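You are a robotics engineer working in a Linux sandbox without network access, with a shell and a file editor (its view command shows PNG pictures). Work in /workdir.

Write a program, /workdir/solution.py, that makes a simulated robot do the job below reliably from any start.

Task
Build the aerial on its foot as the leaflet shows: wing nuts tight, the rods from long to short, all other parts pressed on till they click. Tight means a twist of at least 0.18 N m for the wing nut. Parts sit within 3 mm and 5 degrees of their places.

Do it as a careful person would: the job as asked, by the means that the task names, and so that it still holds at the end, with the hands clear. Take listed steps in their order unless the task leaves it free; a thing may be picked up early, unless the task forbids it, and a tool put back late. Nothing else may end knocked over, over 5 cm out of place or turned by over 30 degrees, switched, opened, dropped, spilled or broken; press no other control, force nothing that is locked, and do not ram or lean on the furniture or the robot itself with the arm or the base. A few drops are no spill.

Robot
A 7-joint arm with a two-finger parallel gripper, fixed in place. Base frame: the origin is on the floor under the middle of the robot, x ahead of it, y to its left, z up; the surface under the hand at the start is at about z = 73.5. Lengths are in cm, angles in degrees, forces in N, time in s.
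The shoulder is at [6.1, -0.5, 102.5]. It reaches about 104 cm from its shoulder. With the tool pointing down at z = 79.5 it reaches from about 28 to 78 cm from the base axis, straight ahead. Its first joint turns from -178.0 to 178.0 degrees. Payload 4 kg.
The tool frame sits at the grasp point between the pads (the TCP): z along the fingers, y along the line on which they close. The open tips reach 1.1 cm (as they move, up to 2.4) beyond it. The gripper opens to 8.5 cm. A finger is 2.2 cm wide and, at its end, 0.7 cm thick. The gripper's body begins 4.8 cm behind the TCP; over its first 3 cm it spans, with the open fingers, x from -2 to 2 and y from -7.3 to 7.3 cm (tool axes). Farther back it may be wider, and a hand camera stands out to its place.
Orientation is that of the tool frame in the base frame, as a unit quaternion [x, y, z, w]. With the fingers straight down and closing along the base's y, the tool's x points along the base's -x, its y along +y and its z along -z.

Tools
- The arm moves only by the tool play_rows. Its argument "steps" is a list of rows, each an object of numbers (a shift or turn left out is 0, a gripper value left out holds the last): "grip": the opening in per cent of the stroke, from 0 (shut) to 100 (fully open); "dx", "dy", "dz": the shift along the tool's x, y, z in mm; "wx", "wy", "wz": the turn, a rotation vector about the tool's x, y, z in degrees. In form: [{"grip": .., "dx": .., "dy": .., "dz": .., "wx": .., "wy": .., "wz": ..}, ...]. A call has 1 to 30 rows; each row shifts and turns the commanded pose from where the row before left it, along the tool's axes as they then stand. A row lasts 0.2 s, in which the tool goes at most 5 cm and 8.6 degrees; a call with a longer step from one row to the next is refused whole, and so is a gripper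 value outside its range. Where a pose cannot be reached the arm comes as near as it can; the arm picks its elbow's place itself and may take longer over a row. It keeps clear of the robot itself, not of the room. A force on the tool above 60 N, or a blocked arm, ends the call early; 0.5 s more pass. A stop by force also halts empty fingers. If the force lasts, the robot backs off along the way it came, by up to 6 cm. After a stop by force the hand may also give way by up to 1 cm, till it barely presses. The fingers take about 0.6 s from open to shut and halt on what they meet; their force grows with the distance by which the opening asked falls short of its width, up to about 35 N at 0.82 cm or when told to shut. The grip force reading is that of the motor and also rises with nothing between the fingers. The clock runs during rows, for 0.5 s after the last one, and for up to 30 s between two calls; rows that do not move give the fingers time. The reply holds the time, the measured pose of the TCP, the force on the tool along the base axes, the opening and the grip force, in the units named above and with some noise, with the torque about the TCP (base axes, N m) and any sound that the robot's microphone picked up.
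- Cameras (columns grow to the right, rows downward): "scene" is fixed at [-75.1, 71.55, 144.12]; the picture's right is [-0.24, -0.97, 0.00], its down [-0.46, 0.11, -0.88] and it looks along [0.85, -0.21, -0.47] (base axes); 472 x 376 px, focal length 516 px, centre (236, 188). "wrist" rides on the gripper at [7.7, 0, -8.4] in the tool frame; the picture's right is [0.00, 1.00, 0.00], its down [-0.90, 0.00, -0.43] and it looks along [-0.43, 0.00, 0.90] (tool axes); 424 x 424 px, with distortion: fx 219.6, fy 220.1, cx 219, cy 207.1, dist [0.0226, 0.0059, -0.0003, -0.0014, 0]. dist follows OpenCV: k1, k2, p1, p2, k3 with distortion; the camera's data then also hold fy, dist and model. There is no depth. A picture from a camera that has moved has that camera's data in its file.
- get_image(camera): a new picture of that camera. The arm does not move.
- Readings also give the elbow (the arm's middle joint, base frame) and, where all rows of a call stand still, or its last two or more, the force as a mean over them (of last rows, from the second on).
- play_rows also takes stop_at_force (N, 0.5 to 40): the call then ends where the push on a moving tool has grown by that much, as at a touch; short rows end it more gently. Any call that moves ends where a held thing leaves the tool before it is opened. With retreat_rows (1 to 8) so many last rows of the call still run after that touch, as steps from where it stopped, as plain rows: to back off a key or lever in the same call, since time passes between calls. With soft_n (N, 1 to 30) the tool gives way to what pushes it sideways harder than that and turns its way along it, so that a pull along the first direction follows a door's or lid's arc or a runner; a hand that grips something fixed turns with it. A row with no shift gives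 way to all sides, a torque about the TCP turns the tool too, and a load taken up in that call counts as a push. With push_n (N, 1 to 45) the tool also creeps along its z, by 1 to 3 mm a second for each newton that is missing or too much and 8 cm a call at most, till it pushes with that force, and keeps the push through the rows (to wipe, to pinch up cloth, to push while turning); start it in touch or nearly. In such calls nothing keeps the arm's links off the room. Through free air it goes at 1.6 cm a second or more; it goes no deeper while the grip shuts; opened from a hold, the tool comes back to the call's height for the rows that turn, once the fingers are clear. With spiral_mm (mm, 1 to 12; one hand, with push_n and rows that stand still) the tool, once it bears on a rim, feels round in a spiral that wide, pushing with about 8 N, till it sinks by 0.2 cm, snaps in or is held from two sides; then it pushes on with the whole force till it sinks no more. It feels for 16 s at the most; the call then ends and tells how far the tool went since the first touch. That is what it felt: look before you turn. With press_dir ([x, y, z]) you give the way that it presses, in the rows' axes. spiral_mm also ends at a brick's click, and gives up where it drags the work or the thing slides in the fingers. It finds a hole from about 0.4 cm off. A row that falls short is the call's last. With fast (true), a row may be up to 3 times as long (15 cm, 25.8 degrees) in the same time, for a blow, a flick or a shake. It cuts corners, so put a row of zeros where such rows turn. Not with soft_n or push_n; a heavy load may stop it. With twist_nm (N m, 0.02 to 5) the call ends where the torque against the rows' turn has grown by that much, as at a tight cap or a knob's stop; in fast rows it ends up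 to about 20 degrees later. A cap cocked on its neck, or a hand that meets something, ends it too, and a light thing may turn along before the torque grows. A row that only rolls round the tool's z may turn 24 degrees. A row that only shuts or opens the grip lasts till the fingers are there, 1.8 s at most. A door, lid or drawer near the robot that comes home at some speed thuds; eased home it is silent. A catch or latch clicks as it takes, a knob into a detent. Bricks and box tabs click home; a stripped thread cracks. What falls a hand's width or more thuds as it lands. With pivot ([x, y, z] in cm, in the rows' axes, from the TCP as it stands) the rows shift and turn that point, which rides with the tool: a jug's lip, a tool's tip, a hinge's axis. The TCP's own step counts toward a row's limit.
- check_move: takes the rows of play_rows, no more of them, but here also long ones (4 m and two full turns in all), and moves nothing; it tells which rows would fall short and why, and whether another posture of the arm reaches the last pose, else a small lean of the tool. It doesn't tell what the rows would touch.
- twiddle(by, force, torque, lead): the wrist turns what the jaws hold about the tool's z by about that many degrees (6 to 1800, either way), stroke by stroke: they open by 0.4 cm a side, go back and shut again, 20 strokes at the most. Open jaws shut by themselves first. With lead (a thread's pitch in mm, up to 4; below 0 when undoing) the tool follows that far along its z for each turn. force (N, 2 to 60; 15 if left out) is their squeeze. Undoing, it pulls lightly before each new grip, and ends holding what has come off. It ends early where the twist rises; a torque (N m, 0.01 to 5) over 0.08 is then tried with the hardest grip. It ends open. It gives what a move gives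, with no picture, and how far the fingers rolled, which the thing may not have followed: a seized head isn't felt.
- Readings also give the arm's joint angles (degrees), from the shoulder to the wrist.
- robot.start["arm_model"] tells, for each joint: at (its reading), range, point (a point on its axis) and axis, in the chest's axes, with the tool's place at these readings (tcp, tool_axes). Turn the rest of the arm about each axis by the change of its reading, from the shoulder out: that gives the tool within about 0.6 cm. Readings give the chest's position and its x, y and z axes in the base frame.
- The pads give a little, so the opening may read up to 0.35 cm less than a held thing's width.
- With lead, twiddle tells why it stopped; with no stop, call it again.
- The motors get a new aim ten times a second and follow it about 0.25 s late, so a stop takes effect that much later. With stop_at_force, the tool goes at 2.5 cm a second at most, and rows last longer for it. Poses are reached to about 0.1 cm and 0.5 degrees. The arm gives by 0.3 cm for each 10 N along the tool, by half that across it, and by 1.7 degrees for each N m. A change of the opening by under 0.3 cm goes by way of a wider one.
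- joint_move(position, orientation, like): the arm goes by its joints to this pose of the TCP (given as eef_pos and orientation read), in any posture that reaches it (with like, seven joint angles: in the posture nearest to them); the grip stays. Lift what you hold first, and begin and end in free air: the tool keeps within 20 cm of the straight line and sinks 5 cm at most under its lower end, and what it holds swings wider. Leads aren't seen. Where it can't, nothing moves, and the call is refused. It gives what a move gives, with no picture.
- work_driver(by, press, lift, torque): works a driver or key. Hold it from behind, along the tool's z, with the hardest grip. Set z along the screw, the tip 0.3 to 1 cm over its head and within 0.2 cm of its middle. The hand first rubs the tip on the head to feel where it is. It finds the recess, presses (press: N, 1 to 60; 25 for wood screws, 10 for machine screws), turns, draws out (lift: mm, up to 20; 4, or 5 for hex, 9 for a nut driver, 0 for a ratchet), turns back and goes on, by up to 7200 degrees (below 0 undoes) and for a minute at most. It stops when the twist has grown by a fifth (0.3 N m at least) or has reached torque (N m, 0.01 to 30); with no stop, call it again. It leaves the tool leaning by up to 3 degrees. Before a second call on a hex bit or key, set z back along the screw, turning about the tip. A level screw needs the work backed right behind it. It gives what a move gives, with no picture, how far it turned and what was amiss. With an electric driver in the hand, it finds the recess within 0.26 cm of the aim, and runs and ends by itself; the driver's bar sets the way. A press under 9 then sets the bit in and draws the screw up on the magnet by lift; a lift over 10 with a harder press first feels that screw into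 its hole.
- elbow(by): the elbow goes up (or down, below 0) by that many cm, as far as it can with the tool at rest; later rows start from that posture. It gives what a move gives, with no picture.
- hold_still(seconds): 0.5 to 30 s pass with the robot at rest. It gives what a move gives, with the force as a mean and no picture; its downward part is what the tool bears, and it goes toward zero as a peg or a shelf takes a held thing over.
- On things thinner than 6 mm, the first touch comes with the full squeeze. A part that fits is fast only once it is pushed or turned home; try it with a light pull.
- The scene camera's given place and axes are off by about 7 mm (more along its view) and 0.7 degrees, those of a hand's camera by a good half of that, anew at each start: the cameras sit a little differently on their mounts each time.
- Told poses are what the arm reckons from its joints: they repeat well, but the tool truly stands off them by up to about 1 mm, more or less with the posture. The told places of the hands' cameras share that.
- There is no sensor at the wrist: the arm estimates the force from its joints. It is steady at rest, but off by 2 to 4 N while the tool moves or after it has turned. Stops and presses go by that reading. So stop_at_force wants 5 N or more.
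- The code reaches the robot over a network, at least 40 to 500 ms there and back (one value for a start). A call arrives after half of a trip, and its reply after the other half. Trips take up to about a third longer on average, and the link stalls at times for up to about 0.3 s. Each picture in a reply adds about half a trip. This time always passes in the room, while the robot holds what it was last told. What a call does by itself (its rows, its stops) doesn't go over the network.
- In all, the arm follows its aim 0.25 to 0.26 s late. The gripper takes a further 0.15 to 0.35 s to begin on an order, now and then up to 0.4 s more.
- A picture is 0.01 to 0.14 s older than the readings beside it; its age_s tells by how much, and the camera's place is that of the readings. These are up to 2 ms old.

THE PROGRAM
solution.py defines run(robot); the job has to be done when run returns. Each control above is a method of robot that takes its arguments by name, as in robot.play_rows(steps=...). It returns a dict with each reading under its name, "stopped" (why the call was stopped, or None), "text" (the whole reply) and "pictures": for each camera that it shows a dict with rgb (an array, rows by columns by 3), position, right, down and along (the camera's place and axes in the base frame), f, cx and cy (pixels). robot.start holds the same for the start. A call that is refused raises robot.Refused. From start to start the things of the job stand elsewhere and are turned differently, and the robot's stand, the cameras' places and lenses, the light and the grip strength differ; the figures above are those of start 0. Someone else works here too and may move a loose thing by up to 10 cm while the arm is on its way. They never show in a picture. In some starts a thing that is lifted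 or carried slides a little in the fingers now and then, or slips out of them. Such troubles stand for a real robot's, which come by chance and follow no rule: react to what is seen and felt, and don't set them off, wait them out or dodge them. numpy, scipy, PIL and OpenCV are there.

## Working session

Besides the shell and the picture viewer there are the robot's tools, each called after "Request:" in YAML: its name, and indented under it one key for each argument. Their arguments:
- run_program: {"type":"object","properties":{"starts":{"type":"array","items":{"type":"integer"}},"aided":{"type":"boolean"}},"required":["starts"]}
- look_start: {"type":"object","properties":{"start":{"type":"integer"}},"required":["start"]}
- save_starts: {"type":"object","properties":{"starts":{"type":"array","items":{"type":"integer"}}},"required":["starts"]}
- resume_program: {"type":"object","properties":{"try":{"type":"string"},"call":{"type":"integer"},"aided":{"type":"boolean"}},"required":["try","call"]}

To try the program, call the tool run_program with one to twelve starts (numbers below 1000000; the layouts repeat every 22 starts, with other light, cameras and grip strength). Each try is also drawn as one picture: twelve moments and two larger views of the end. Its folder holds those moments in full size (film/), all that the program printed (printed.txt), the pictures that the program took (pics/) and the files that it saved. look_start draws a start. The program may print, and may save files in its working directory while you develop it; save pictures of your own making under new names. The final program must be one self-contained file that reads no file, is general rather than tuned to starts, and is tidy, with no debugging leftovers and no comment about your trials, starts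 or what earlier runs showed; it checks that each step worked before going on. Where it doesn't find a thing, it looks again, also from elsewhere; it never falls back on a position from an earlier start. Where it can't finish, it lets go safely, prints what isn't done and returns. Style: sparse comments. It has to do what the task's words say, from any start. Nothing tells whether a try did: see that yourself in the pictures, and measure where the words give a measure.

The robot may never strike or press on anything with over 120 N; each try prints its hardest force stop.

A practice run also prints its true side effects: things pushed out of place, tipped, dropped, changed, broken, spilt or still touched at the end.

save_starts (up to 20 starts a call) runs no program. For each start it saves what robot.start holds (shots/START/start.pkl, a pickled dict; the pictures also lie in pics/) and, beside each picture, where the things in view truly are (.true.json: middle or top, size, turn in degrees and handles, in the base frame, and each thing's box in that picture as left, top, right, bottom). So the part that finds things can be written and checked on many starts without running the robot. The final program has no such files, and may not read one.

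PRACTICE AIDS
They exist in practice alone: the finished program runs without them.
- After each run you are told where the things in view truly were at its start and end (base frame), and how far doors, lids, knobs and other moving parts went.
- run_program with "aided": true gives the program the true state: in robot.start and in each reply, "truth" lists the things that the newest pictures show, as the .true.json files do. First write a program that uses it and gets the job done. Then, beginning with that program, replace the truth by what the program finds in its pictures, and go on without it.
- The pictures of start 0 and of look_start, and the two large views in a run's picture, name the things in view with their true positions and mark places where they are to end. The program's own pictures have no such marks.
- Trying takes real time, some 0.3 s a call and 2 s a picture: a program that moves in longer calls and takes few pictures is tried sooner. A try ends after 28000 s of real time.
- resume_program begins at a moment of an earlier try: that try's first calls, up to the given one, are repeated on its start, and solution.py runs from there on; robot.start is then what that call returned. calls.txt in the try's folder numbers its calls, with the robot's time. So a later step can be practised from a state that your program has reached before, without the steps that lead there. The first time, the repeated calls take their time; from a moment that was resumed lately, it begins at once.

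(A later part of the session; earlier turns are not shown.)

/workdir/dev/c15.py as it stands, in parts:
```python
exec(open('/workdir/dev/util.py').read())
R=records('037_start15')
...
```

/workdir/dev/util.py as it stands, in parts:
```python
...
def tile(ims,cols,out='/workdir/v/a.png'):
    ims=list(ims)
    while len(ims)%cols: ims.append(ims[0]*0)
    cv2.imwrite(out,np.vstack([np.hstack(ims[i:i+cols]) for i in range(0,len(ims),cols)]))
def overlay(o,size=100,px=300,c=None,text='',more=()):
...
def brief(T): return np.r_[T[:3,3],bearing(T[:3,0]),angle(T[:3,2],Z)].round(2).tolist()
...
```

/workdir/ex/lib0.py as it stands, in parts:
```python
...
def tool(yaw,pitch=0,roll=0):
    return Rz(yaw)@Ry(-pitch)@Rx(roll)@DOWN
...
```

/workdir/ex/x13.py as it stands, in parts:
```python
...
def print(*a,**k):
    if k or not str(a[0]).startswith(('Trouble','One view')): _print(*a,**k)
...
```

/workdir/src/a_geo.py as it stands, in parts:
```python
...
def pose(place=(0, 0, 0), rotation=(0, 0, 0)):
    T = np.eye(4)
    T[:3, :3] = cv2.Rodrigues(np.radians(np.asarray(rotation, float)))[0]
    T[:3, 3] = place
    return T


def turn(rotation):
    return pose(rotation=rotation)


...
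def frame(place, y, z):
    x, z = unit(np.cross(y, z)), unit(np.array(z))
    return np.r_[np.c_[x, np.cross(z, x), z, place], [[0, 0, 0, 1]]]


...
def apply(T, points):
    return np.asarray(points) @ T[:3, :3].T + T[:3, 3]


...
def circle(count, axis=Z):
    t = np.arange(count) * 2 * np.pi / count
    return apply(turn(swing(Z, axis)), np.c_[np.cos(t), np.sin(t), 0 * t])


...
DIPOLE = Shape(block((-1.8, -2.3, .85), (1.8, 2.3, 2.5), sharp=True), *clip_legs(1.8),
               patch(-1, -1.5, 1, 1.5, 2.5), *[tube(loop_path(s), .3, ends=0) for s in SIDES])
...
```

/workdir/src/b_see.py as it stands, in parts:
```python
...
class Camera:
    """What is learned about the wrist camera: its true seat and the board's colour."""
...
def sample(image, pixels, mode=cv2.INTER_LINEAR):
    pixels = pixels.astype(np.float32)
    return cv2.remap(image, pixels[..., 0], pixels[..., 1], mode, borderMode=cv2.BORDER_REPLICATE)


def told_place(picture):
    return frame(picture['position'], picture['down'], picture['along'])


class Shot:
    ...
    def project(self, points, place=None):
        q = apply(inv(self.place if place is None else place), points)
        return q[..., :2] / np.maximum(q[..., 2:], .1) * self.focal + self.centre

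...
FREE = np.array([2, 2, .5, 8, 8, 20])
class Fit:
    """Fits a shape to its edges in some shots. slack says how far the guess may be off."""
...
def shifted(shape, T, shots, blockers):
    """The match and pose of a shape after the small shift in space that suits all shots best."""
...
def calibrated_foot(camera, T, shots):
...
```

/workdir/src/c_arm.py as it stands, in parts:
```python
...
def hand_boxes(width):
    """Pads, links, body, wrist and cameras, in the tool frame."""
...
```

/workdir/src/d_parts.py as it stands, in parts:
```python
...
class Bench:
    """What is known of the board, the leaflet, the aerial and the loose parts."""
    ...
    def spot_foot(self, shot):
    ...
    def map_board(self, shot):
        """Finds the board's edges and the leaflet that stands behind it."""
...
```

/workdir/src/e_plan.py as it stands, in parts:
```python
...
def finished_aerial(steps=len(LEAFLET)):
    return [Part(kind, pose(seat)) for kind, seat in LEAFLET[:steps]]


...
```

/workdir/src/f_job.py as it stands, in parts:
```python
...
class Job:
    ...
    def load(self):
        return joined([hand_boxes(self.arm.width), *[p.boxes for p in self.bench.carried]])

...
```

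```bash
cd /workdir && sed -n 130,290p src/a_geo.py; ls dev
```

```text
def bulky(boxes):
    return boxes[norm(boxes[:, :3, :3], axis=1).min(1) > .3]


def corners(boxes):
    return np.vstack([apply(b, CUBE) for b in boxes])


def lowest(boxes):
    return (boxes[:, 2, 3] - abs(boxes[:, 2, :3]).sum(1)).min()


def crossings(eye, points, boxes):
    """Where each line of sight enters each box: 0 at the eye, 1 at the point, inf if never."""
    B = inv(boxes)
    start = (B[:, :3, :3] @ eye + B[:, :3, 3])[:, :, None]
    step = B[:, :3, :3] @ (points - eye).T + 1e-12
    a, b = (-1 - start) / step, (1 - start) / step
    enters, leaves = np.minimum(a, b).max(1), np.maximum(a, b).min(1)
    return np.where((enters < leaves) & (leaves > 0), enters, np.inf)


def gap(these, those, most=3.):
    """The clearance between two sets of boxes, by separating axes."""
    spread = [abs(b[:, :3, :3]).sum(2) for b in (these, those)]
    offset = these[:, None, :3, 3] - those[None, :, :3, 3]
    i, j = np.nonzero((abs(offset) - spread[0][:, None] - spread[1][None]).max(2) < most)
    if not len(i):
        return most
    a, b = these[i, :3, :3].swapaxes(1, 2), those[j, :3, :3].swapaxes(1, 2)
    sides = np.concatenate([a, b], 1)
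    mixed = np.cross(unit(a)[:, :, None], unit(b)[:, None]).reshape(-1, 9, 3) + 1e-7
    axes = unit(np.concatenate([sides, mixed], 1))
    room = abs(axes @ offset[i, j, :, None])[..., 0] - abs(axes @ sides.swapaxes(1, 2)).sum(2)
    return min(room.max(1).min(), most)


# ---------------------------------------------------------------- shapes

def samples(points, along, face1, face2, radius=0., sharp=False):
    """Rows of edge points. Sharp edges show against their own part too."""
    columns = np.broadcast_arrays(points, along, face1, face2)
    return np.hstack([*columns, np.tile([radius, sharp], (len(points), 1))])


def spaced(a, b, step):
    count = max(1, round(norm(b - a) / step))
    return a + (b - a) * ((np.arange(count) + .5) / count)[:, None]


def circle(count, axis=Z):
    t = np.arange(count) * 2 * np.pi / count
    return apply(turn(swing(Z, axis)), np.c_[np.cos(t), np.sin(t), 0 * t])


def block(low, high, step=.4, sharp=False):
    B, edges = box(low, high), []
    for d, a, b in ((X, Y, Z), (Y, Z, X), (Z, X, Y)):
        for m, n in itertools.product((a, -a), (b, -b)):
            edges.append(samples(spaced(*apply(B, [m + n - d, m + n + d]), step), d, m, n, 0, sharp))
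    return edges, [B]


def tube(path, radius, step=.6, sharp=False, ends=8):
    path, edges, solids = np.array(path, float), [], []
    for a, b in zip(path, path[1:]):
        edges += [samples(spaced(a, b, step), unit(b - a), 0, 0, r, sharp) for r in (radius, -radius)]
        solids.append(bar(a, b, .68 * radius, .68 * radius))
    for end, inner in (path[:2], path[:-3:-1]) if ends else ():
        axis = unit(end - inner)
        out = circle(ends, axis)
        edges.append(samples(end + radius * out, np.cross(axis, out), axis, out, 0, sharp))
    return edges, solids


def disc(radius, height, count, sharp=False):
    edges, _ = tube([0 * Z, height * Z], radius, sharp=sharp, ends=count)
    slab = box((-.96 * radius, -.26 * radius, 0), (.96 * radius, .26 * radius, height))
    return edges, [turn(a * Z) @ slab for a in range(0, 180, 30)]


def ring(centre, radius, face=Z, count=10):
    out = circle(count, face)
    return [samples(centre + radius * out, np.cross(face, out), face, face, 0, True)], []


def marks(path, face, step):
    path = np.array(path, float)
    return [samples(spaced(a, b, step), unit(b - a), face, face, 0, True) for a, b in zip(path, path[1:])], []


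def patch(x0, y0, x1, y1, z, face=Z, step=.4):
    return marks([(x0, y0, z), (x1, y0, z), (x1, y1, z), (x0, y1, z), (x0, y0, z)], face, step)


def bores(places, radius, height):
    return [ring((x, y, z), radius, face) for x, y in places for z, face in ((height, Z), (0, -Z))]


def solid(*boxes):
    return [], list(boxes)


class Shape:
    def __init__(self, *pieces):
        self.edges = np.vstack([e for edges, _ in pieces for e in edges])
        self.solids = np.array([b for _, solids in pieces for b in solids])
        self.corners = corners(self.solids)
        self.middle = self.solids[0, :3, 3]


SIDES = (-1, 1)
ROD_AXIS, DISC_HEIGHT, BOARD_THICKNESS = 1.55, 1.65, 1.1
STUDS = [(0, -2.5), (0, 2.5)]
WING = (.72, .21), (1.42, .69), (1.48, 1.76), (.99, 1.76), (.61, .91)
BOOM_CAPS = -22.07, 19.3
BOOM_HOLES = [(u, 0) for u in (-20, -14.2, -8.8, -4.6, -1.1, 1.1, 4.6, 9, 13.4, 17.8)]


def clip_legs(half):
    return [block((-half, s * .8, 0), (half, s * 1.1, .85), .3) for s in SIDES]


def rod_shape(length, ends=8):
    return Shape(block((-.86, -1.41, .88), (.86, 1.41, 2.17), .3), *clip_legs(.86),
                 tube([(0, s * (length / 2 - .04), ROD_AXIS) for s in SIDES], .31, ends=ends))


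def loop_path(side):
    t = np.linspace(0, np.pi, 9)
    bend = np.c_[1.4 * np.cos(t), side * (9.2 + 1.4 * np.sin(t)), 1.22 + 0 * t]
    return [(1.4, side * 2.4, 1.22), *bend, (-1.4, side * 2.4, 1.22)]


BOARD = Shape(block((-43, -19, -BOARD_THICKNESS), (43, 19, 0), 2, True))
FOOT = Shape(disc(6.78, 1., 64), patch(-1.7, -3.4, 1.7, 3.4, 6.6),
             solid(*disc(5.5, DISC_HEIGHT, 0)[1], box((-1, -1, 1), (1, 1, 6)), box((-1.7, -3.4, 5.9), (1.7, 3.4, 6.6))),
             *[tube([(x, y, 6.6), (x, y, 10.8)], .29, .3, True) for x, y in STUDS])
SADDLE = Shape(block((-1.8, -3.5, 0), (1.8, 3.5, .8), sharp=True), *bores(STUDS, .34, .8),
               solid(box((-1.35, -.25, .8), (1.35, .25, 1.5))))
BOOM_BODY = block((-22.07, -.75, 0), (19.93, .75, 1.5), 1.5, True)
BOOM = Shape(BOOM_BODY, *bores(BOOM_HOLES, .3, 1.5), *[patch(u, -.75, u + .63, .75, 1.5) for u in BOOM_CAPS])
FALLEN_BOOM = Shape(BOOM_BODY, *[marks([(u + du, s * .75, z) for z in (0, 1.5)], s * Y, .2)
                                 for u in BOOM_CAPS for du in (0, .63) for s in SIDES])
PLATE = Shape(block((-1.1, -3.5, 0), (1.1, 3.5, .9), sharp=True), *bores(STUDS, .33, .9))
NUT_BODY = solid(box((-.42, -.42, 0), (.42, .42, .95)), box((-.2, -.73, 0), (.2, .73, .1)),
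                 *[box((s * 1.04, -.15, .7), (s * 1.45, .15, 1.78)) for s in SIDES])
NUT = Shape(NUT_BODY, *[ring(.95 * Z, r, count=16) for r in (.31, .65)],
            *[patch(s * 1.04, -.15, s * 1.45, .15, 1.78, step=.2) for s in SIDES])
FALLEN_NUT = Shape(NUT_BODY, *[ring(0 * Z, r, -Z, 16) for r in (.31, .75)],
                   *[marks([(s * x, f * .15, z) for x, z in path], face, .2)
                     for s in SIDES for f in SIDES for path, face in ((WING, f * Y), (WING[:2], -Z))])
DIPOLE = Shape(block((-1.8, -2.3, .85), (1.8, 2.3, 2.5), sharp=True), *clip_legs(1.8),
               patch(-1, -1.5, 1, 1.5, 2.5), *[tube(loop_path(s), .3, ends=0) for s in SIDES])
ROD_GAUGE = Shape(solid(box((-.86, -1.41, 0), (.86, 1.41, 2.17))),
                  tube([(0, s * 12.5, ROD_AXIS) for s in SIDES], .31, .25, ends=0))
BALUN = Shape(block((-.95, -1.45, 0), (.95, 1.45, 2), .3),
              *[patch(s * .27, -.7, s * .55, .7, 2, step=.3) for s in SIDES])
COVER = Shape(block((-1.8, -2.3, 0), (1.8, 2.3, 1.4)), patch(-1.05, -1.55, 1.05, 1.55, 0, -Z))
015_start20.npy
015_start8.npy
015_start9.npy
b1.py
c1.py
c10.py
c11.py
c15.py
c2.py
c9.py
cs.py
e0.npy
ed.py
f1.py
g1.py
g2.py
geo.py
h1.py
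h2.py
h3.py
h4.py
h5.py
hs.py
k1.py
lay.py
m1.py
m2.py
m3.py
mg.py
n1.py
n2.py
n3.py
n4.py
n5.py
n6.py
n7.py
n8.py
p1.py
p2.py
p3.py
ps.sh
q1.py
r1.py
resume.py
rl.py
rl2.py
s1.py
s2.py
s2.sh
sl.py
sm.sh
t1.py
t2.py
t3.py
t4.py
t5.py
t6.py
t7.py
tq.py
util.py
v1.py
v2.py
v81.py
v83.py
w1.py
```

```bash
cd /workdir && cat dev/util.py | head -40; ls runs/039_start109/pics | grep png | sed 's/_wrist.png//' | sort -n | tr '\n' ' ' | cut -c1-1800; tail -30 runs/039_start109/calls.txt | tr '\n' ';'
```

```text
import pickle,os,sys,time
os.environ['OMP_NUM_THREADS']='1';os.environ['OPENBLAS_NUM_THREADS']='1'
import glob
for f in sorted(glob.glob('/workdir/src/[a-z]_*.py')): exec(compile(open(f).read(),f,'exec'))
np.set_printoptions(precision=3,suppress=True,linewidth=170)
def loadshots(run,cam):
    out=[]
    for d in pickle.load(open('/workdir/runs/'+run+'/shots.pkl','rb')):
        if d['rgb'].shape[0]!=424: continue
        T=pose(d['p']); T[:3,:3]=d['R']
        s=Shot(d,cam,T,hand_boxes(d['width'])[:-3]); s.tag=d['tag']; s.truth=d['truth']; s.tool=T; s.width=d['width']; out.append(s)
    return out
def tile(ims,cols,out='/workdir/v/a.png'):
    ims=list(ims)
    while len(ims)%cols: ims.append(ims[0]*0)
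    cv2.imwrite(out,np.vstack([np.hstack(ims[i:i+cols]) for i in range(0,len(ims),cols)]))
def overlay(o,size=100,px=300,c=None,text='',more=()):
    s=o.shot; z=px/size
    if c is None: c=np.median(o.pixels,0) if len(o.pixels) else np.array([212,212])
    c=np.clip(np.round(c).astype(int)-size//2,0,424-size)
    im=cv2.resize((255*(s.rgb[c[1]:c[1]+size,c[0]:c[0]+size,::-1].clip(0,255)/255)**.7).astype(np.uint8),(px,px),interpolation=cv2.INTER_CUBIC)
    for q in (o,*more):
      for p,w in zip((q.pixels-c+.5)*z-.5,q.support): cv2.circle(im,tuple(int(v) for v in p.round()),1,(0,255,0) if w>.45 else (255,0,255),-1)
    cv2.putText(im,text or s.tag,(3,14),0,.45,(0,255,255),1)
    return im
SH={'aerial foot':FOOT,'boom saddle':SADDLE,'aerial boom':BOOM,'clamp plate':PLATE,'wing nut':NUT,'dipole loop':DIPOLE,'balun block':BALUN,'dipole cover':COVER,'reflector rod':rod_shape(25),'long director rod':rod_shape(18),'medium director rod':rod_shape(15.5),'short director rod':rod_shape(13)}
def tpose(t):
    T=pose(t['centre'][:2]+[t['foot_top_z'][0]],t['yaw']*Z)
    return T@pose(1.07*X) if t['name']=='aerial boom' else T
def brief(T): return np.r_[T[:3,3],bearing(T[:3,0]),angle(T[:3,2],Z)].round(2).tolist()
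def autocal(cam,S):
    T=[tpose(t) for s in S for t in s.truth if t['name']=='aerial foot'][0]
    cam.white=np.median(sample(S[0].rgb,S[0].project(apply(T,circle(40)*9))[None])[0],0)
    for rnd in range(2):
        fs=[Fit(FOOT,slid(FOOT,T,s,1.2)[1],[s],LEVEL) for s in S]
        T=calibrate(cam,T,[f.lines[0] for f in fs if f.score>.5])
    return T
NM={'saddle':'boom saddle','boom':'aerial boom','clamp plate':'clamp plate','wing nut':'wing nut','dipole':'dipole loop','balun':'balun block','cover':'dipole cover','reflector':'reflector rod','long rod':'long director rod','medium rod':'medium director rod','short rod':'short director rod'}
def judge(p,truth):
    c=[t for t in truth if t['name']==NM[p.kind.name]]
000 000_scene.png 004 006 008 011 014 016 021 031 033 035 038 040 042 045 047 050 053 061 064 073 076 078 081 089 097 099 102 109 116 119 122 129 136 140 146 149 159 162 165 172 175 182 185 188 195 198 258 262 268 271 331 361 386 388 391 398 404 407 416 418 420 422 424 426 431 436 438 440 442 444 446 449 451 455 457 459 461 464 467 469 471 473 475 477 479 483 486 488 490 492 494 497 503 511 513 515 517 519 522 525 527 531 533 535 537 539 541 545 548 551 554 560 567 569 571 573 575 578 580 582 586 588 590 592 595 597 600 607 614 616 618 620 622 624 626 628 632 634 636 638 640 642 645 651 658 660 662 665 667 669 671 673 676 678 680 682 684 686 689 696 703 705 707 709 711 713 715 717 721 723 725 727 730 732 735 741 748 750 752 754 756 758 760 762 765 767 770 772 774 776 779 785 794 796 798 800 802 804 807 809 813 815 817 819 821 824 827 829 832 838 845 847 849 851 854 856 858 860 864 866 868 870 872 874 877 883 890 892 894 897 899 901 903 905 909 911 913 915 917 919 922 928 935 937 940 942 944 946 948 950 954 956 958 960 962 964 967 973 980 982 984 986 988 991 993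 995 999 1001 1003 1005 1007 1009 1012 1018 1025 1027 1029 1031 1033 1035 1037 1039 1044 1046 1048 1050 1052 1054 1056 1058 1061 1067 1074 1076 1078 1080 1082 1084 1086 1088 1093 1095 1097 1099 1101 1103 1106 1112 1119 1121 1123 1125 1127 1129 1131 1133 1137 1139 1141 1143 1145 1149 1152 1154 1157 1163 1170 1172 1174 1176 1178 1180 1182 1184 1188 1190 1192 1194 1196 1198 1201 1208 1215 1217 1219 1221 1223 1225 1227 1229 1233 1235 1237 1239 
1142 2328.6 s play_rows;1143 2329.9 s play_rows;1144 2331.5 s play_rows;1145 2333.1 s play_rows;1146 2335.9 s joint_move;1147 2335.9 s get_image;1148 2338.8 s joint_move;1149 2338.9 s get_image;1150 2342.9 s joint_move;1151 2343.0 s get_image;1152 2346.8 s joint_move;1153 2346.9 s get_image;1154 2349.5 s joint_move;1155 2349.6 s get_image;1156 2351.7 s joint_move;1157 2351.7 s get_image;1158 2353.8 s joint_move;1159 2353.9 s get_image;1160 2356.7 s joint_move;1161 2356.9 s get_image;1162 2367.9 s play_rows;1163 2370.4 s joint_move;1164 2372.8 s joint_move;1165 2372.9 s get_image;1166 2373.9 s joint_move;1167 2374.0 s get_image;1168 2375.6 s joint_move;1169 2375.7 s get_image;1170 2377.1 s joint_move;1171 2377.1 s get_image;
```

```bash
cd /workdir && cat > dev/off.py <<'EOF'
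exec(open('/workdir/dev/util.py').read())
import json
EYE=frame((7.7,0,-8.4),(-.9025,0,-.4307),(-.4307,0,.9025))
class Off:
    def __init__(s,run,steps=0):
        s.dir='/workdir/runs/%s/pics/'%run; s.cam=Camera(); s.b=b=Bench()
        s.ids=sorted(int(f.split('_')[0]) for f in os.listdir(s.dir) if f.endswith('wrist.png'))
        k=1
        while not b.spot_foot(s.shot(s.ids[k])): k+=1
        ov=s.shot(s.ids[k+1]); s.cam.white=np.median(sample(ov.rgb,ov.project(apply(b.foot,9*circle(40)))[None])[0],0)
        b.foot=calibrated_foot(s.cam,b.foot,[s.shot(i) for i in s.ids[k+2:k+6]])
        b.map_board(ov); b.mounted=finished_aerial(steps)
    def shot(s,i,width=8.5):
        d=json.load(open(s.dir+'%03d_wrist.json'%i)); d['rgb']=cv2.imread(s.dir+'%03d_wrist.png'%i)[...,::-1]
        x=Shot(d,s.cam,told_place(d)@inv(EYE),hand_boxes(width)[:-3]); x.tag=str(i); return x
def crop(s,p,size=130,px=390):
    c=np.clip(np.round(s.project(np.array(p,float)[None])[0]).astype(int)-size//2,0,424-size)
    im=cv2.resize(s.rgb[c[1]:c[1]+size,c[0]:c[0]+size,::-1].clip(0,255).astype(np.uint8),(px,px),interpolation=cv2.INTER_CUBIC)
    cv2.putText(im,s.tag,(3,14),0,.5,(0,255,255),1); return im
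EOF
cat > dev/o1.py <<'EOF'
exec(open('/workdir/dev/off.py').read())
o=Off('039_start109',5); P=(19.5,35.8,76.3)
print(o.ids[-10:], brief(o.b.foot))
tile([crop(o.shot(i),P,170,400) for i in (416,418,420,422,1233,1235)],3)
EOF
LOG=1 python3 dev/o1.py; sed -n 375,425p runs/039_start109/calls.txt | tr '\n' ';'
```

```text
   0 #-1 foot 0.06 0.78 0.03
   0 #-1 cal 0.85 0.84 0.84 0.81
   0 #-1 cal 0.85 0.85 0.85 0.81
   0 #-1 board 0.81 0.95 [-.02 -3.49 -.00 -.00 .00 -.00]
[1219, 1221, 1223, 1225, 1227, 1229, 1233, 1235, 1237, 1239] [50.04, 25.93, 74.6, -45.12, 0.02]
375 681.8 s get_image;376 683.2 s joint_move;377 683.3 s get_image;378 700.9 s joint_move;379 701.0 s get_image;380 702.7 s joint_move;381 702.8 s get_image;382 717.1 s joint_move;383 718.5 s play_rows;384 720.1 s play_rows;385 720.2 s get_image;386 725.6 s play_rows;387 727.2 s play_rows;388 728.2 s play_rows;389 731.1 s joint_move;390 731.2 s get_image;391 734.5 s joint_move;392 734.6 s get_image;393 738.5 s joint_move;394 738.6 s get_image;395 742.5 s joint_move;396 742.6 s get_image;397 747.5 s joint_move;398 747.5 s get_image;399 750.7 s joint_move;400 750.7 s get_image;401 758.0 s joint_move;402 758.1 s get_image;403 760.5 s joint_move;404 760.6 s get_image;405 776.0 s play_rows;406 778.5 s joint_move;407 780.8 s joint_move;408 780.9 s get_image;409 782.5 s joint_move;410 782.6 s get_image;411 784.0 s joint_move;412 784.1 s get_image;413 785.5 s joint_move;414 785.6 s get_image;415 795.0 s play_rows;416 796.2 s joint_move;417 796.3 s get_image;418 799.9 s joint_move;419 800.0 s get_image;420 803.9 s joint_move;421 804.0 s get_image;422 808.7 s joint_move;423 808.8 s get_image;424 811.9 s joint_move;425 812.0 s get_image;
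```

View /workdir/v/a.png

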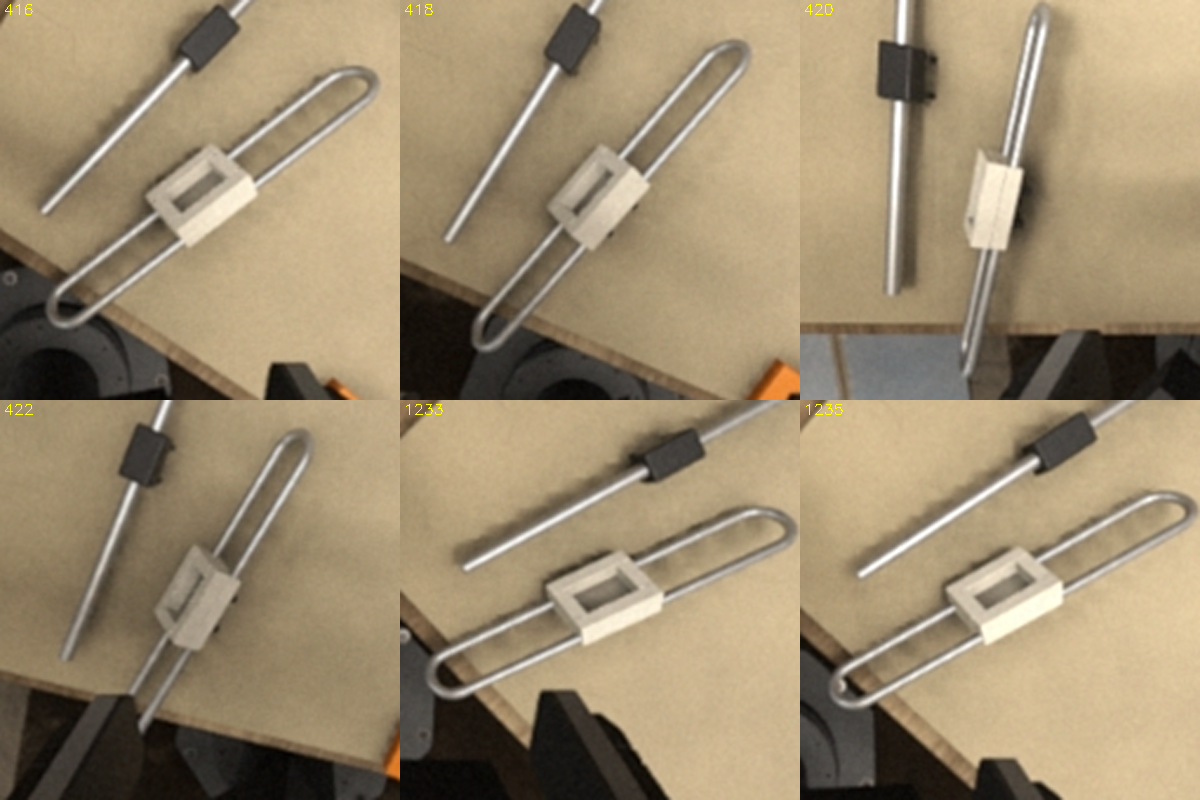

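```bash
cd /workdir && cat > dev/o2.py <<'EOF'
exec(open('/workdir/dev/off.py').read())
o=Off('039_start109',5); P=np.array((19.5,35.8,76.3))
S=[o.shot(i) for i in (416,418,420,422,1233,1235)]
best=[]
for r in range(-90,91,15):
    T=pose(P,117*Z)@turn(r*Y)@pose(-1.25*Z)
    T=shifted(DIPOLE,T,S,[])[1]
    f=Fit(DIPOLE,T,S,FREE,[],(6,4,3,3,2,2)); f=Fit(DIPOLE,f.pose,S,FREE,[],(3,2,2))
    best.append((f.score,f))
    print(r,round(f.score,2),f.pose[2,:].round(3))
f=max(best,key=first)[1]; T=f.pose
for x in (-1.8,1.8): print('block edge',x,apply(T,(x,0,.85))[2]-74.6)
for x in (-1.8,-.9,0,.9,1.8): print('leg',x,apply(T,(x,0,0))[2]-74.6)
tile([overlay(l,70,400) for l in f.lines],3)
EOF
python3 dev/o2.py
```

```text
-90 0.36 [ 0.99  -0.     0.143 76.375]
-75 0.35 [ 0.989 -0.004  0.15  76.377]
-60 0.28 [ 0.798 -0.042  0.601 75.353]
-45 0.27 [ 0.704 -0.016  0.71  76.167]
-30 0.25 [ 0.588  0.006  0.809 76.425]
-15 0.27 [ 0.328 -0.015  0.945 75.358]
0 0.35 [-0.444  0.002  0.896 75.757]
15 0.37 [-0.269 -0.003  0.963 74.551]
30 0.66 [-0.809  0.005  0.588 75.589]
45 0.66 [-0.809  0.005  0.588 75.589]
60 0.66 [-0.809  0.005  0.588 75.589]
75 0.42 [-0.914  0.002  0.406 75.718]
90 0.3 [-1.    -0.003 -0.017 76.026]
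block edge -1.8 2.9444073482519144
block edge 1.8 0.03325504458267403
leg -1.8 2.4443864573966607
leg -0.9 1.7165983814793435
leg 0 0.9888103055620405
leg 0.9 0.26102222964473754
leg 1.8 -0.46676584627257967
```

View /workdir/v/a.png

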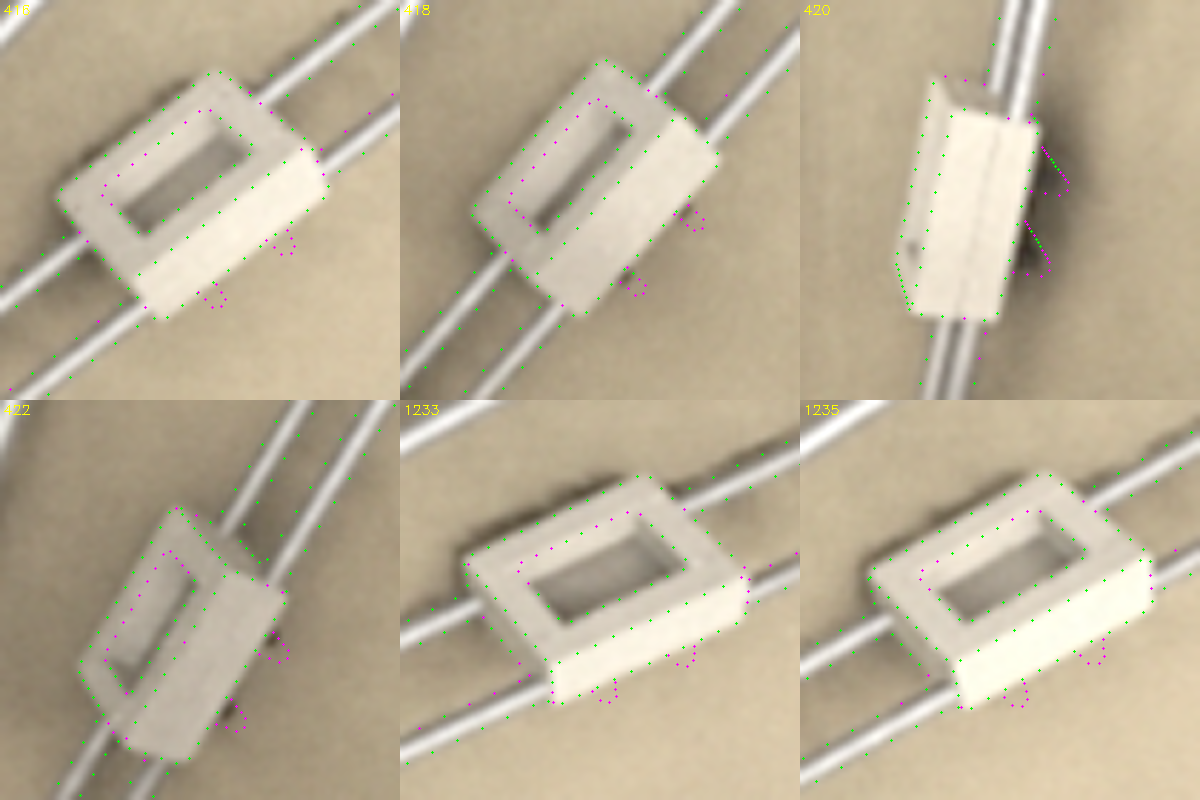

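```bash
cd /workdir && cat > dev/o3.py <<'EOF'
exec(open('/workdir/dev/off.py').read())
o=Off('039_start109',5)
ts=[float(l.split()[1]) for l in open('runs/039_start109/calls.txt') if 'get_image' in l]
ids=o.ids[1:]; print(len(ts),len(ids))
sel=[]
for t,i in zip(ts,ids):
    if 1290<t<1620:
        s=o.shot(i); print(t,i,s.tool[:3,3].round(0),end=' | ')
EOF
python3 dev/o3.py
```

```text
354 354
1297.9 696 [22. 44. 93.] | 1314.0 703 [14. 39. 95.] | 1317.6 705 [26. 52. 95.] | 1322.1 707 [30. 23. 95.] | 1324.9 709 [42. 35. 95.] | 1328.4 711 [47.  7. 95.] | 1330.7 713 [59. 18. 95.] | 1332.8 715 [ 65. -10.  95.] | 1336.4 717 [77.  2. 95.] | 1353.2 721 [ 6. 36. 95.] | 1354.3 723 [ 8. 33. 95.] | 1355.9 725 [23. 28. 95.] | 1357.4 727 [18. 35. 95.] | 1366.1 730 [73. 10. 91.] | 1368.3 732 [79. -2. 91.] | 1372.3 735 [79.  5. 83.] | 1384.9 741 [70.  0. 93.] | 1401.8 748 [ 66. -10.  95.] | 1405.4 750 [78.  1. 95.] | 1409.3 752 [48.  7. 95.] | 1411.5 754 [60. 18. 95.] | 1414.2 756 [31. 22. 95.] | 1416.9 758 [43. 34. 95.] | 1419.7 760 [15. 39. 95.] | 1422.7 762 [27. 51. 95.] | 1436.1 765 [11. 34. 95.] | 1437.5 767 [16. 31. 95.] | 1439.6 770 [28. 24. 95.] | 1440.9 772 [24. 33. 95.] | 1452.5 774 [75. -0. 92.] | 1455.4 776 [86. -8. 92.] | 1459.5 779 [85. -4. 82.] | 1475.6 785 [40. 12. 93.] | 1487.5 794 [41.  8. 95.] | 1489.5 796 [54. 20. 95.] | 1491.8 798 [26. 26. 95.] | 1494.5 800 [37. 36. 95.] | 1499.0 802 [59. -8. 95.] | 1501.1 804 [71.  3. 95.] | 1506.6 807 [10. 41. 95.] | 1509.6 809 [21. 53. 95.] | 1527.4 813 [10. 34. 95.] | 1528.6 815 [15. 32. 95.] | 1530.9 817 [27. 25. 95.] | 1532.5 819 [23. 33. 95.] | 1542.2 821 [16. 43. 90.] | 1552.7 824 [19. 37. 84.] | 1559.0 827 [26. 37. 91.] | 1561.2 829 [18. 51. 91.] | 1566.0 832 [22. 44. 83.] | 1578.0 838 [22. 44. 93.] | 1594.6 845 [16. 39.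 95.] | 1597.2 847 [27. 51. 95.] | 1601.4 849 [32. 22. 95.] | 1604.6 851 [44. 34. 95.] | 1607.8 854 [49.  6. 95.] | 1610.0 856 [61. 18. 95.] | 1613.3 858 [ 67. -10.  95.] | 1616.9 860 [79.  1. 95.] | 
```

```bash
cd /workdir && awk '$2>1452 && $2<1488' runs/039_start109/calls.txt | tr '\n' ';'; python3 - <<'EOF'
import cv2,numpy as np
ims=[cv2.imread('/workdir/runs/039_start109/pics/%03d_wrist.png'%i) for i in (774,776,779,785,794,802)]
cv2.imwrite('/workdir/v/a.png',np.vstack([np.hstack(ims[:3]),np.hstack(ims[3:])]))
EOF
```

```text
714 1452.4 s joint_move;715 1452.5 s get_image;716 1455.3 s joint_move;717 1455.4 s get_image;718 1457.5 s play_rows;719 1459.4 s play_rows;720 1459.5 s get_image;721 1460.8 s play_rows;722 1463.6 s play_rows;723 1464.8 s play_rows;724 1466.8 s play_rows;725 1475.5 s joint_move;726 1475.6 s get_image;727 1478.1 s play_rows;728 1479.2 s play_rows;729 1480.4 s play_rows;730 1481.5 s play_rows;731 1482.7 s play_rows;732 1483.7 s play_rows;733 1485.1 s play_rows;734 1487.4 s joint_move;735 1487.5 s get_image;
```

View /workdir/v/a.png

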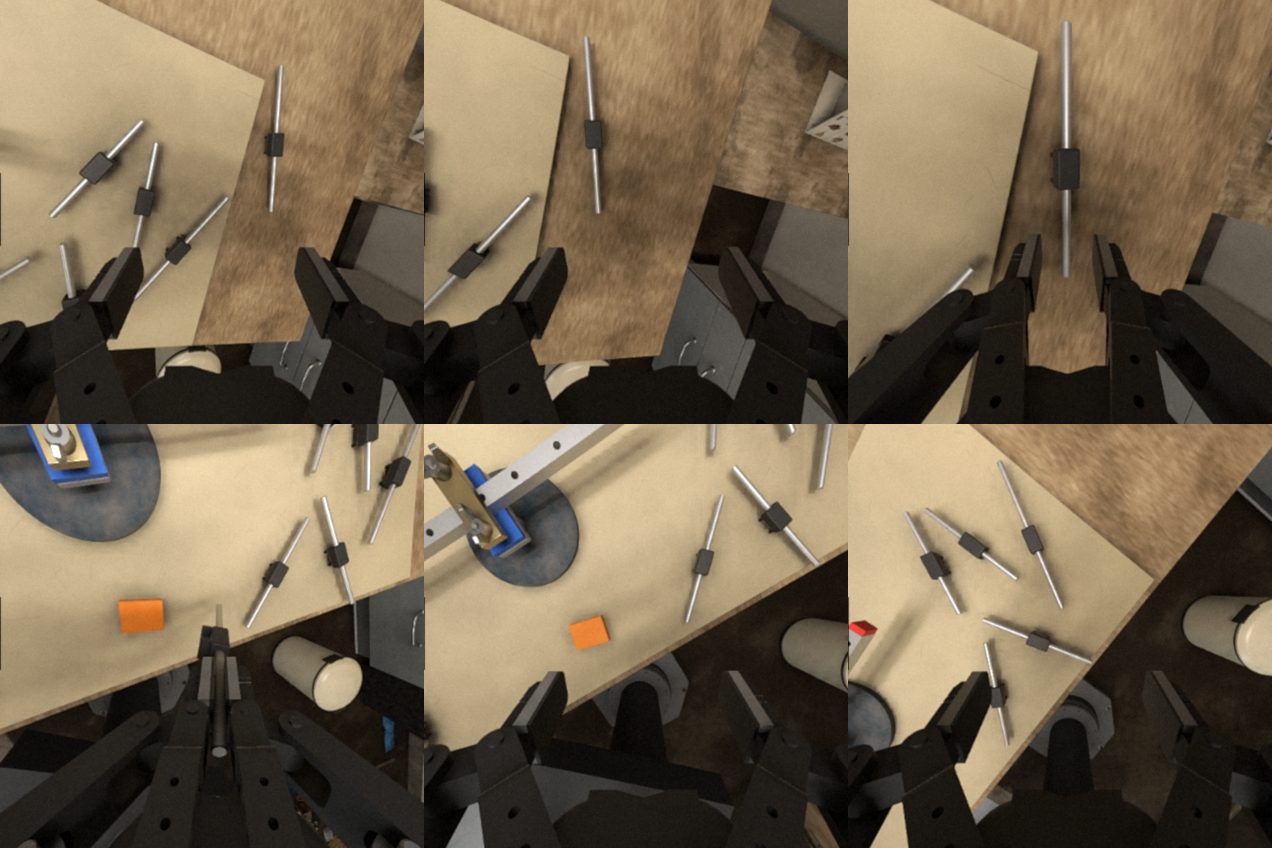

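```bash
cd /workdir && grep -hE "take.* move 0.[67]0" runs/03[0-6]_*/log.txt | wc -l; ls -d runs/03[0-6]_* | wc -l; grep -E "take.* move 0.[67]0" runs/03[56]_*/log.txt | cut -c6-150; echo; grep -h "held " runs/03[56]_*/log.txt | grep -v TROUBLE | python3 -c "
import sys,re
n=0;big=[]
for l in sys.stdin:
    m=re.findall(r'\[(.*?)\]',l); v=[float(x) for x in m[0].split()]; n+=1
    if abs(v[2])>.1 or abs(v[4])>1 or abs(v[0])>.2: big.append(l.strip()[:120])
print(n,len(big)); print('\n'.join(big[:20]))"; grep -c "left the tool" runs/03[56]_*/log.txt | tr '\n' ' ' | sed 's/runs.//g; s/.log.txt//g'
```

```text
42
38
035_start48/log.txt: 826 #89 take <long r 0.62 (88.0,17.6) t13 e-0.05,0.07,0.03 y-0 T13> move 0.70 3.10 20.23 [12 66 -1.30 38 7.00 57 44]
035_start48/log.txt:1057 #126 take <short  0.58 (95.2,-4.8) t0 e-0.00,0.01,0.03 y-0> move 0.70 1.80 28.66 [-.40 71 1.20 34 12 48 45]
035_start51/log.txt:1253 #128 take <short  0.70 (94.8,6.9) t0 e-0.02,0.03,-0.02 y-0> move 0.70 2.30 28.66 [-.10 71 -1.90 34 -4.10 47 83]
035_start52/log.txt: 983 #112 take <long r 0.54 (76.1,-2.8) t87 e0.12,-0.01,0.01 y-13 T86> move 0.70 1.80 15.21 [-12 58 -.80 56 -15 70 19]
035_start52/log.txt:1000 #115 take <long r 0.52 (76.1,-2.8) t88 e0.01,0.08,-0.06 y-22 T86> move 0.70 3.10 12.52 [-7.90 62 -1.70 47 -8.80 60 9.70]
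035_start52/log.txt:1201 #148 take <short  0.64 (92.8,4.5) t0 e0.01,0.08,-0.04 y1> move 0.70 1.80 26.66 [7.10 67 -.30 43 8.70 45 -62]
035_start55/log.txt:1095 #127 take <short  0.59 (91.1,6.0) t0 e0.03,-0.02,0.02 y0> move 0.70 2.30 27.00 [-.80 68 -.10 39 -7.60 47 -73]
035_start56/log.txt:1086 #115 take <short  0.63 (92.0,1.2) t0 e-0.09,-0.08,-0.01 y0> move 0.70 2.30 27.00 [-2.60 68 -.80 38 -14 50 -57]
035_start57/log.txt: 924 #93 take <long r 0.68 (48.1,15.1) t90 e-0.01,0.09,-0.15 y-52 T90> move 0.70 2.30 18.00 [36 39 1.50 100 17 53 -46]
035_start57/log.txt:1139 #129 take <short  0.71 (90.8,5.7) t0 e-0.05,0.10,-0.11 y-0> move 0.70 2.30 27.00 [11 71 .70 32 14 53 57]
035_start64/log.txt: 996 #121 take <short  0.71 (52.9,5.5) t90 e-0.02,-0.13,-0.00 y-7 T90> move 0.70 1.80 18.00 [22 42 2.50 93 22 49 -21]
035_start65/log.txt: 980 #91 take <long r 0.69 (89.0,-0.7) t0 e-0.06,0.11,-0.03 y-0> move 0.70 3.10 20.51 [-3.30 66 -.50 42 -.80 52 66]
036_start67/log.txt:1052 #114 take <short  0.65 (73.4,0.2) t0 e0.02,-0.02,-0.01 y-0> move 0.70 3.10 0.00 [-3.20 60 -1.30 49 1.10 71 68]
036_start69/log.txt: 962 #96 take <long r 0.66 (83.2,22.4) t14 e0.15,0.00,-0.18 y0 T13> move 0.70 3.10 13.81 [13 66 -1.90 34 -.50 66 52]
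036_start69/log.txt:1276 #140 take <short  0.61 (92.1,0.7) t0 e0.09,0.05,-0.06 y0> move 0.70 1.50 33.15 [.20 66 2.10 47 1.00 33 -61]
036_start71/log.txt: 842 #85 take <long r 0.65 (90.0,5.6) t0 e0.01,0.02,-0.02 y0> move 0.70 3.10 20.51 [1.20 68 -1.00 37 .50 55 63]
036_start72/log.txt:1074 #133 take <short  0.75 (80.3,7.4) t0 e-0.01,-0.02,0.01 y-0> move 0.70 3.10 9.00 [7.90 66 -2.20 38 2.80 68 86]
036_start74/log.txt: 908 #86 take <long r 0.53 (76.0,-2.9) t86 e0.01,-0.11,-0.01 y1 T86> move 0.70 3.10 10.72 [-5.80 63 -.80 45 -5.60 63 8.50]
036_start74/log.txt:1133 #119 take <short  0.63 (92.7,4.3) t0 e-0.10,-0.06,-0.04 y0> move 0.70 1.80 26.66 [7.60 66 1.00 43 7.70 44 -62]
036_start76/log.txt:1131 #116 take <short  0.73 (84.6,7.8) t0 e-0.04,0.01,-0.02 y0> move 0.70 1.50 18.00 [9.40 65 -.80 43 4.90 55 77]
036_start81/log.txt: 263 #40 take <medium 0.65 (71.4,18.3) t90 e0.10,-0.01,-0.13 y-18 T90> move 0.70 1.80 18.00 [24 52 -.70 68 16 47 32]
036_start81/log.txt: 279 #43 take <medium 0.61 (71.3,18.4) t90 e0.09,-0.07,-0.03 y-27 T90> move 0.70 1.80 27.03 [29 50 1.50 77 28 38 22]
036_start85/log.txt: 770 #71 take <reflec 0.54 (5.2,81.5) t0 e-0.04,0.02,0.00 y-1> move 0.70 3.10 13.42 [92 69 .70 31 -.40 66 -42]

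382 19
1063 #114 held 0.66 0.74 [.25 -.03 -.04 -.00 .00 .05] [.09 -.02 .17 -.00 -.38 .12]
1068 #115 held 0.67 0.74 [.25 -.03 -.04 -.00 .01 .04] [.08 -.02 .19 -.00 -.39 .12]
1074 #116 held 0.67 0.74 [.24 -.03 -.04 -.00 .01 .06] [.07 -.02 .20 -.00 -.42 .13]
1080 #117 held 0.67 0.73 [.24 -.03 -.03 -.01 .02 .05] [.08 -.02 .18 -.00 -.38 .14]
1085 #118 held 0.67 0.72 [.24 -.03 -.03 -.01 .02 .07] [.07 -.02 .19 -.01 -.40 .16]
1091 #119 held 0.67 0.74 [.23 -.03 -.02 -.01 .03 .09] [.08 -.02 .19 -.01 -.40 .20]
1096 #120 held 0.67 0.73 [.23 -.03 -.02 -.01 .03 .06] [.08 -.02 .18 -.01 -.37 .16]
739 #75 held 0.57 0.53 [.27 .01 -.03 .00 .00 .59] [.92 .02 -.64 .00 .21 .59]
744 #76 held 0.58 0.62 [.26 .02 -.03 .00 .00 .55] [-.00 .03 .21 .02 2.88 .47]
749 #77 held 0.57 0.65 [.27 .02 -.03 .00 .00 .59] [-.02 .03 .23 .02 2.98 .52]
790 #71 held 0.60 0.63 [.25 .01 -.07 .00 .00 .37] [-.11 .03 .09 .02 5.60 .17]
970 #112 held 0.63 0.68 [.30 -.05 -.04 -.00 -.00 -.11] [.05 -.04 .22 -.00 1.62 -.04]
975 #113 held 0.64 0.71 [.30 -.05 -.04 -.00 -.00 -.05] [.12 -.04 .24 .00 -.19 .01]
980 #114 held 0.63 0.71 [.30 -.05 -.04 -.00 -.00 -.06] [.12 -.04 .24 -.00 -.35 .05]
985 #115 held 0.64 0.72 [.29 -.05 -.03 -.00 -.00 -.07] [.11 -.04 .26 -.00 -.41 .06]
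991 #116 held 0.64 0.69 [.29 -.05 -.03 -.00 -.00 -.09] [.04 -.04 .23 -.00 1.71 -.03]
996 #117 held 0.65 0.72 [.29 -.04 -.03 -.00 -.00 -.10] [.10 -.04 .26 -.00 -.21 .02]
1001 #118 held 0.64 0.71 [.29 -.04 -.02 -.00 -.00 -.10] [.10 -.04 .27 -.00 -.48 .00]
1109 #112 held 0.58 0.61 [.07 -.05 -.11 -.00 -.00 -.28] [.01 -.06 -.01 .00 -.61 -.16]
035_start48:1 035_start51:1 035_start52:2 035_start55:0 035_start56:0 035_start57:1 035_start58:0 035_start60:0 035_start62:0 035_start64:2 035_start65:0 036_start66:0 036_start67:1 036_start68:0 036_start69:0 036_start71:0 036_start72:3 036_start74:0 036_start75:0 036_start76:0 036_start81:0 036_start83:0 036_start85:0 
```

```bash
cd /workdir && cat ex/x12.py; sed -n 1,128p src/a_geo.py
```

```text
_hover,_next,_persist=Job.hover,Job.next_step,Job.persist
class H: done=set(); rng=None; kinds=None
def where(self,kind):
    F=inv(self.bench.foot); out=[]
    for t in DEV.truth:
        if t['name']==NM[kind.name]:
            c=apply(F,t['centre'])
            if all(norm(c-o[0])>.3 for o in out): out.append((c,t['tilt'],wrap(t['yaw']-bearing(self.bench.foot[:3,0]),180)))
    return ' '.join('(%.1f,%.1f,%.1f t%d y%d)'%(*c,t,y) for c,t,y in out[:3])
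def hover(self,T):
    b,arm=self.bench,self.arm
    if H.rng is None: H.rng=np.random.default_rng(int(abs(arm.camera.seat[0])*1e6))
    if b.carried and b.todo[0] not in H.done:
        H.done.add(b.todo[0]); kind=b.todo[0][0]
        if H.kinds is None or kind in H.kinds:
            share=H.rng.choice([0,.5,.8,.9,.95,1]); A=self.plan.above(b.foot@T,self.load)
            V=between(arm.pose,A,share); V[:2,3]+=H.rng.normal(0,.6,2)
            if share: self.travel(V if arm.posture(V) is not None else moved_to(A,V[:3,3]))
            arm.grip(arm.width+.6); log('DROP',kind.name,share,apply(inv(b.foot),arm.pose[:3,3])); raise Trouble('dropped')
    return _hover(self,T)
def persist(self,step,*a):
    try: return _persist(self,step,*a)
    except Trouble:
        if step.__name__!='next_step' or not self.bench.todo: raise
        e=self.bench.todo[0]; log('FAIL',e[0].name); log('AT',where(self,e[0]))
        if e[0] in (saddle,boom,plate,nut): raise
        for k,p in list(LEAFLET):
            if (k,p)==e or e[0] is dipole and k in (balun,cover): LEAFLET.remove((k,p))
Job.hover,Job.persist=hover,persist
_print=print
def print(*a,**k):
    if k or not str(a[0]).startswith(('Trouble','One view')): _print(*a,**k)
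H.kinds=(nut,dipole,balun,cover,*RODS)
H.done={LEAFLET[i] for i in (10,11,14)}
"""Builds the television aerial on its foot, by the wrist camera and by touch.

Lengths are in cm, angles in degrees. A pose is a 4x4 matrix; a box is the 4x4
matrix that maps the cube [-1, 1]^3 onto it.
"""
import copy
import functools
import itertools

import cv2
import numpy as np
from numpy.linalg import inv, norm
from scipy.spatial.transform import Rotation

X, Y, Z = np.eye(3)
CUBE = np.array(list(itertools.product((-1., 1.), repeat=3)))


def first(items):
    return items[0]


# ---------------------------------------------------------------- geometry

def pose(place=(0, 0, 0), rotation=(0, 0, 0)):
    T = np.eye(4)
    T[:3, :3] = cv2.Rodrigues(np.radians(np.asarray(rotation, float)))[0]
    T[:3, 3] = place
    return T


def turn(rotation):
    return pose(rotation=rotation)


def turn_about(point, rotation):
    return pose(point, rotation) @ pose(-point)


def frame(place, y, z):
    x, z = unit(np.cross(y, z)), unit(np.array(z))
    return np.r_[np.c_[x, np.cross(z, x), z, place], [[0, 0, 0, 1]]]


def raised(T, height):
    return pose(height * Z) @ T


def moved_to(T, place):
    T = T.copy()
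    T[:3, 3] = place
    return T


def apply(T, points):
    return np.asarray(points) @ T[:3, :3].T + T[:3, 3]


def unit(v):
    return v / np.maximum(norm(v, axis=-1, keepdims=True), 1e-9)


def rotation_of(T):
    return Rotation.from_matrix(T[:3, :3]).as_rotvec(degrees=True)


def angle(a, b):
    return np.degrees(np.arctan2(norm(np.cross(a, b)), np.dot(a, b)))


def swing(a, b):
    """The shortest turn from direction a to direction b, as a rotation vector."""
    return unit(np.cross(a, b)) * angle(a, b)


def upended(up):
    """A turn that makes this direction point up."""
    return turn(swing(up, Z) if up[2] > -1 else 180 * Y)


def bearing(v):
    return np.degrees(np.arctan2(v[1], v[0]))


def wrap(a, period=360):
    return (a + period / 2) % period - period / 2


def apart(A, B):
    return norm(A[:3, 3] - B[:3, 3]), norm(rotation_of(inv(A) @ B))


def near(A, B, distance, degrees):
    return np.less(apart(A, B), (distance, degrees)).all()


def between(A, B, share):
    T = A @ turn(rotation_of(inv(A) @ B) * share)
    return moved_to(T, A[:3, 3] + (B[:3, 3] - A[:3, 3]) * share)


def stepped(poses, step, degrees=8):
    way = [poses[0]]
    for A, B in zip(poses, poses[1:]):
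        count = int(max(np.divide(apart(A, B), (step, degrees)))) + 1
        way += [between(A, B, (i + 1) / count) for i in range(count)]
    return way


def lattice(reach, count, dimensions):
    return np.stack(np.meshgrid(*[np.linspace(-reach, reach, count)] * dimensions), -1).reshape(-1, dimensions)


def box(low, high):
    low, high = np.array(low, float), np.array(high, float)
    return pose((low + high) / 2) @ np.diag([*abs(high - low) / 2, 1])


def bar(a, b, half_x, half_y):
    a, b = np.array(a, float), np.array(b, float)
    return pose((a + b) / 2, swing(Z, b - a)) @ np.diag([half_x, half_y, norm(b - a) / 2, 1])


def joined(groups):
    return np.concatenate([np.zeros((0, 4, 4)), *groups])


def cube(point, half):
```

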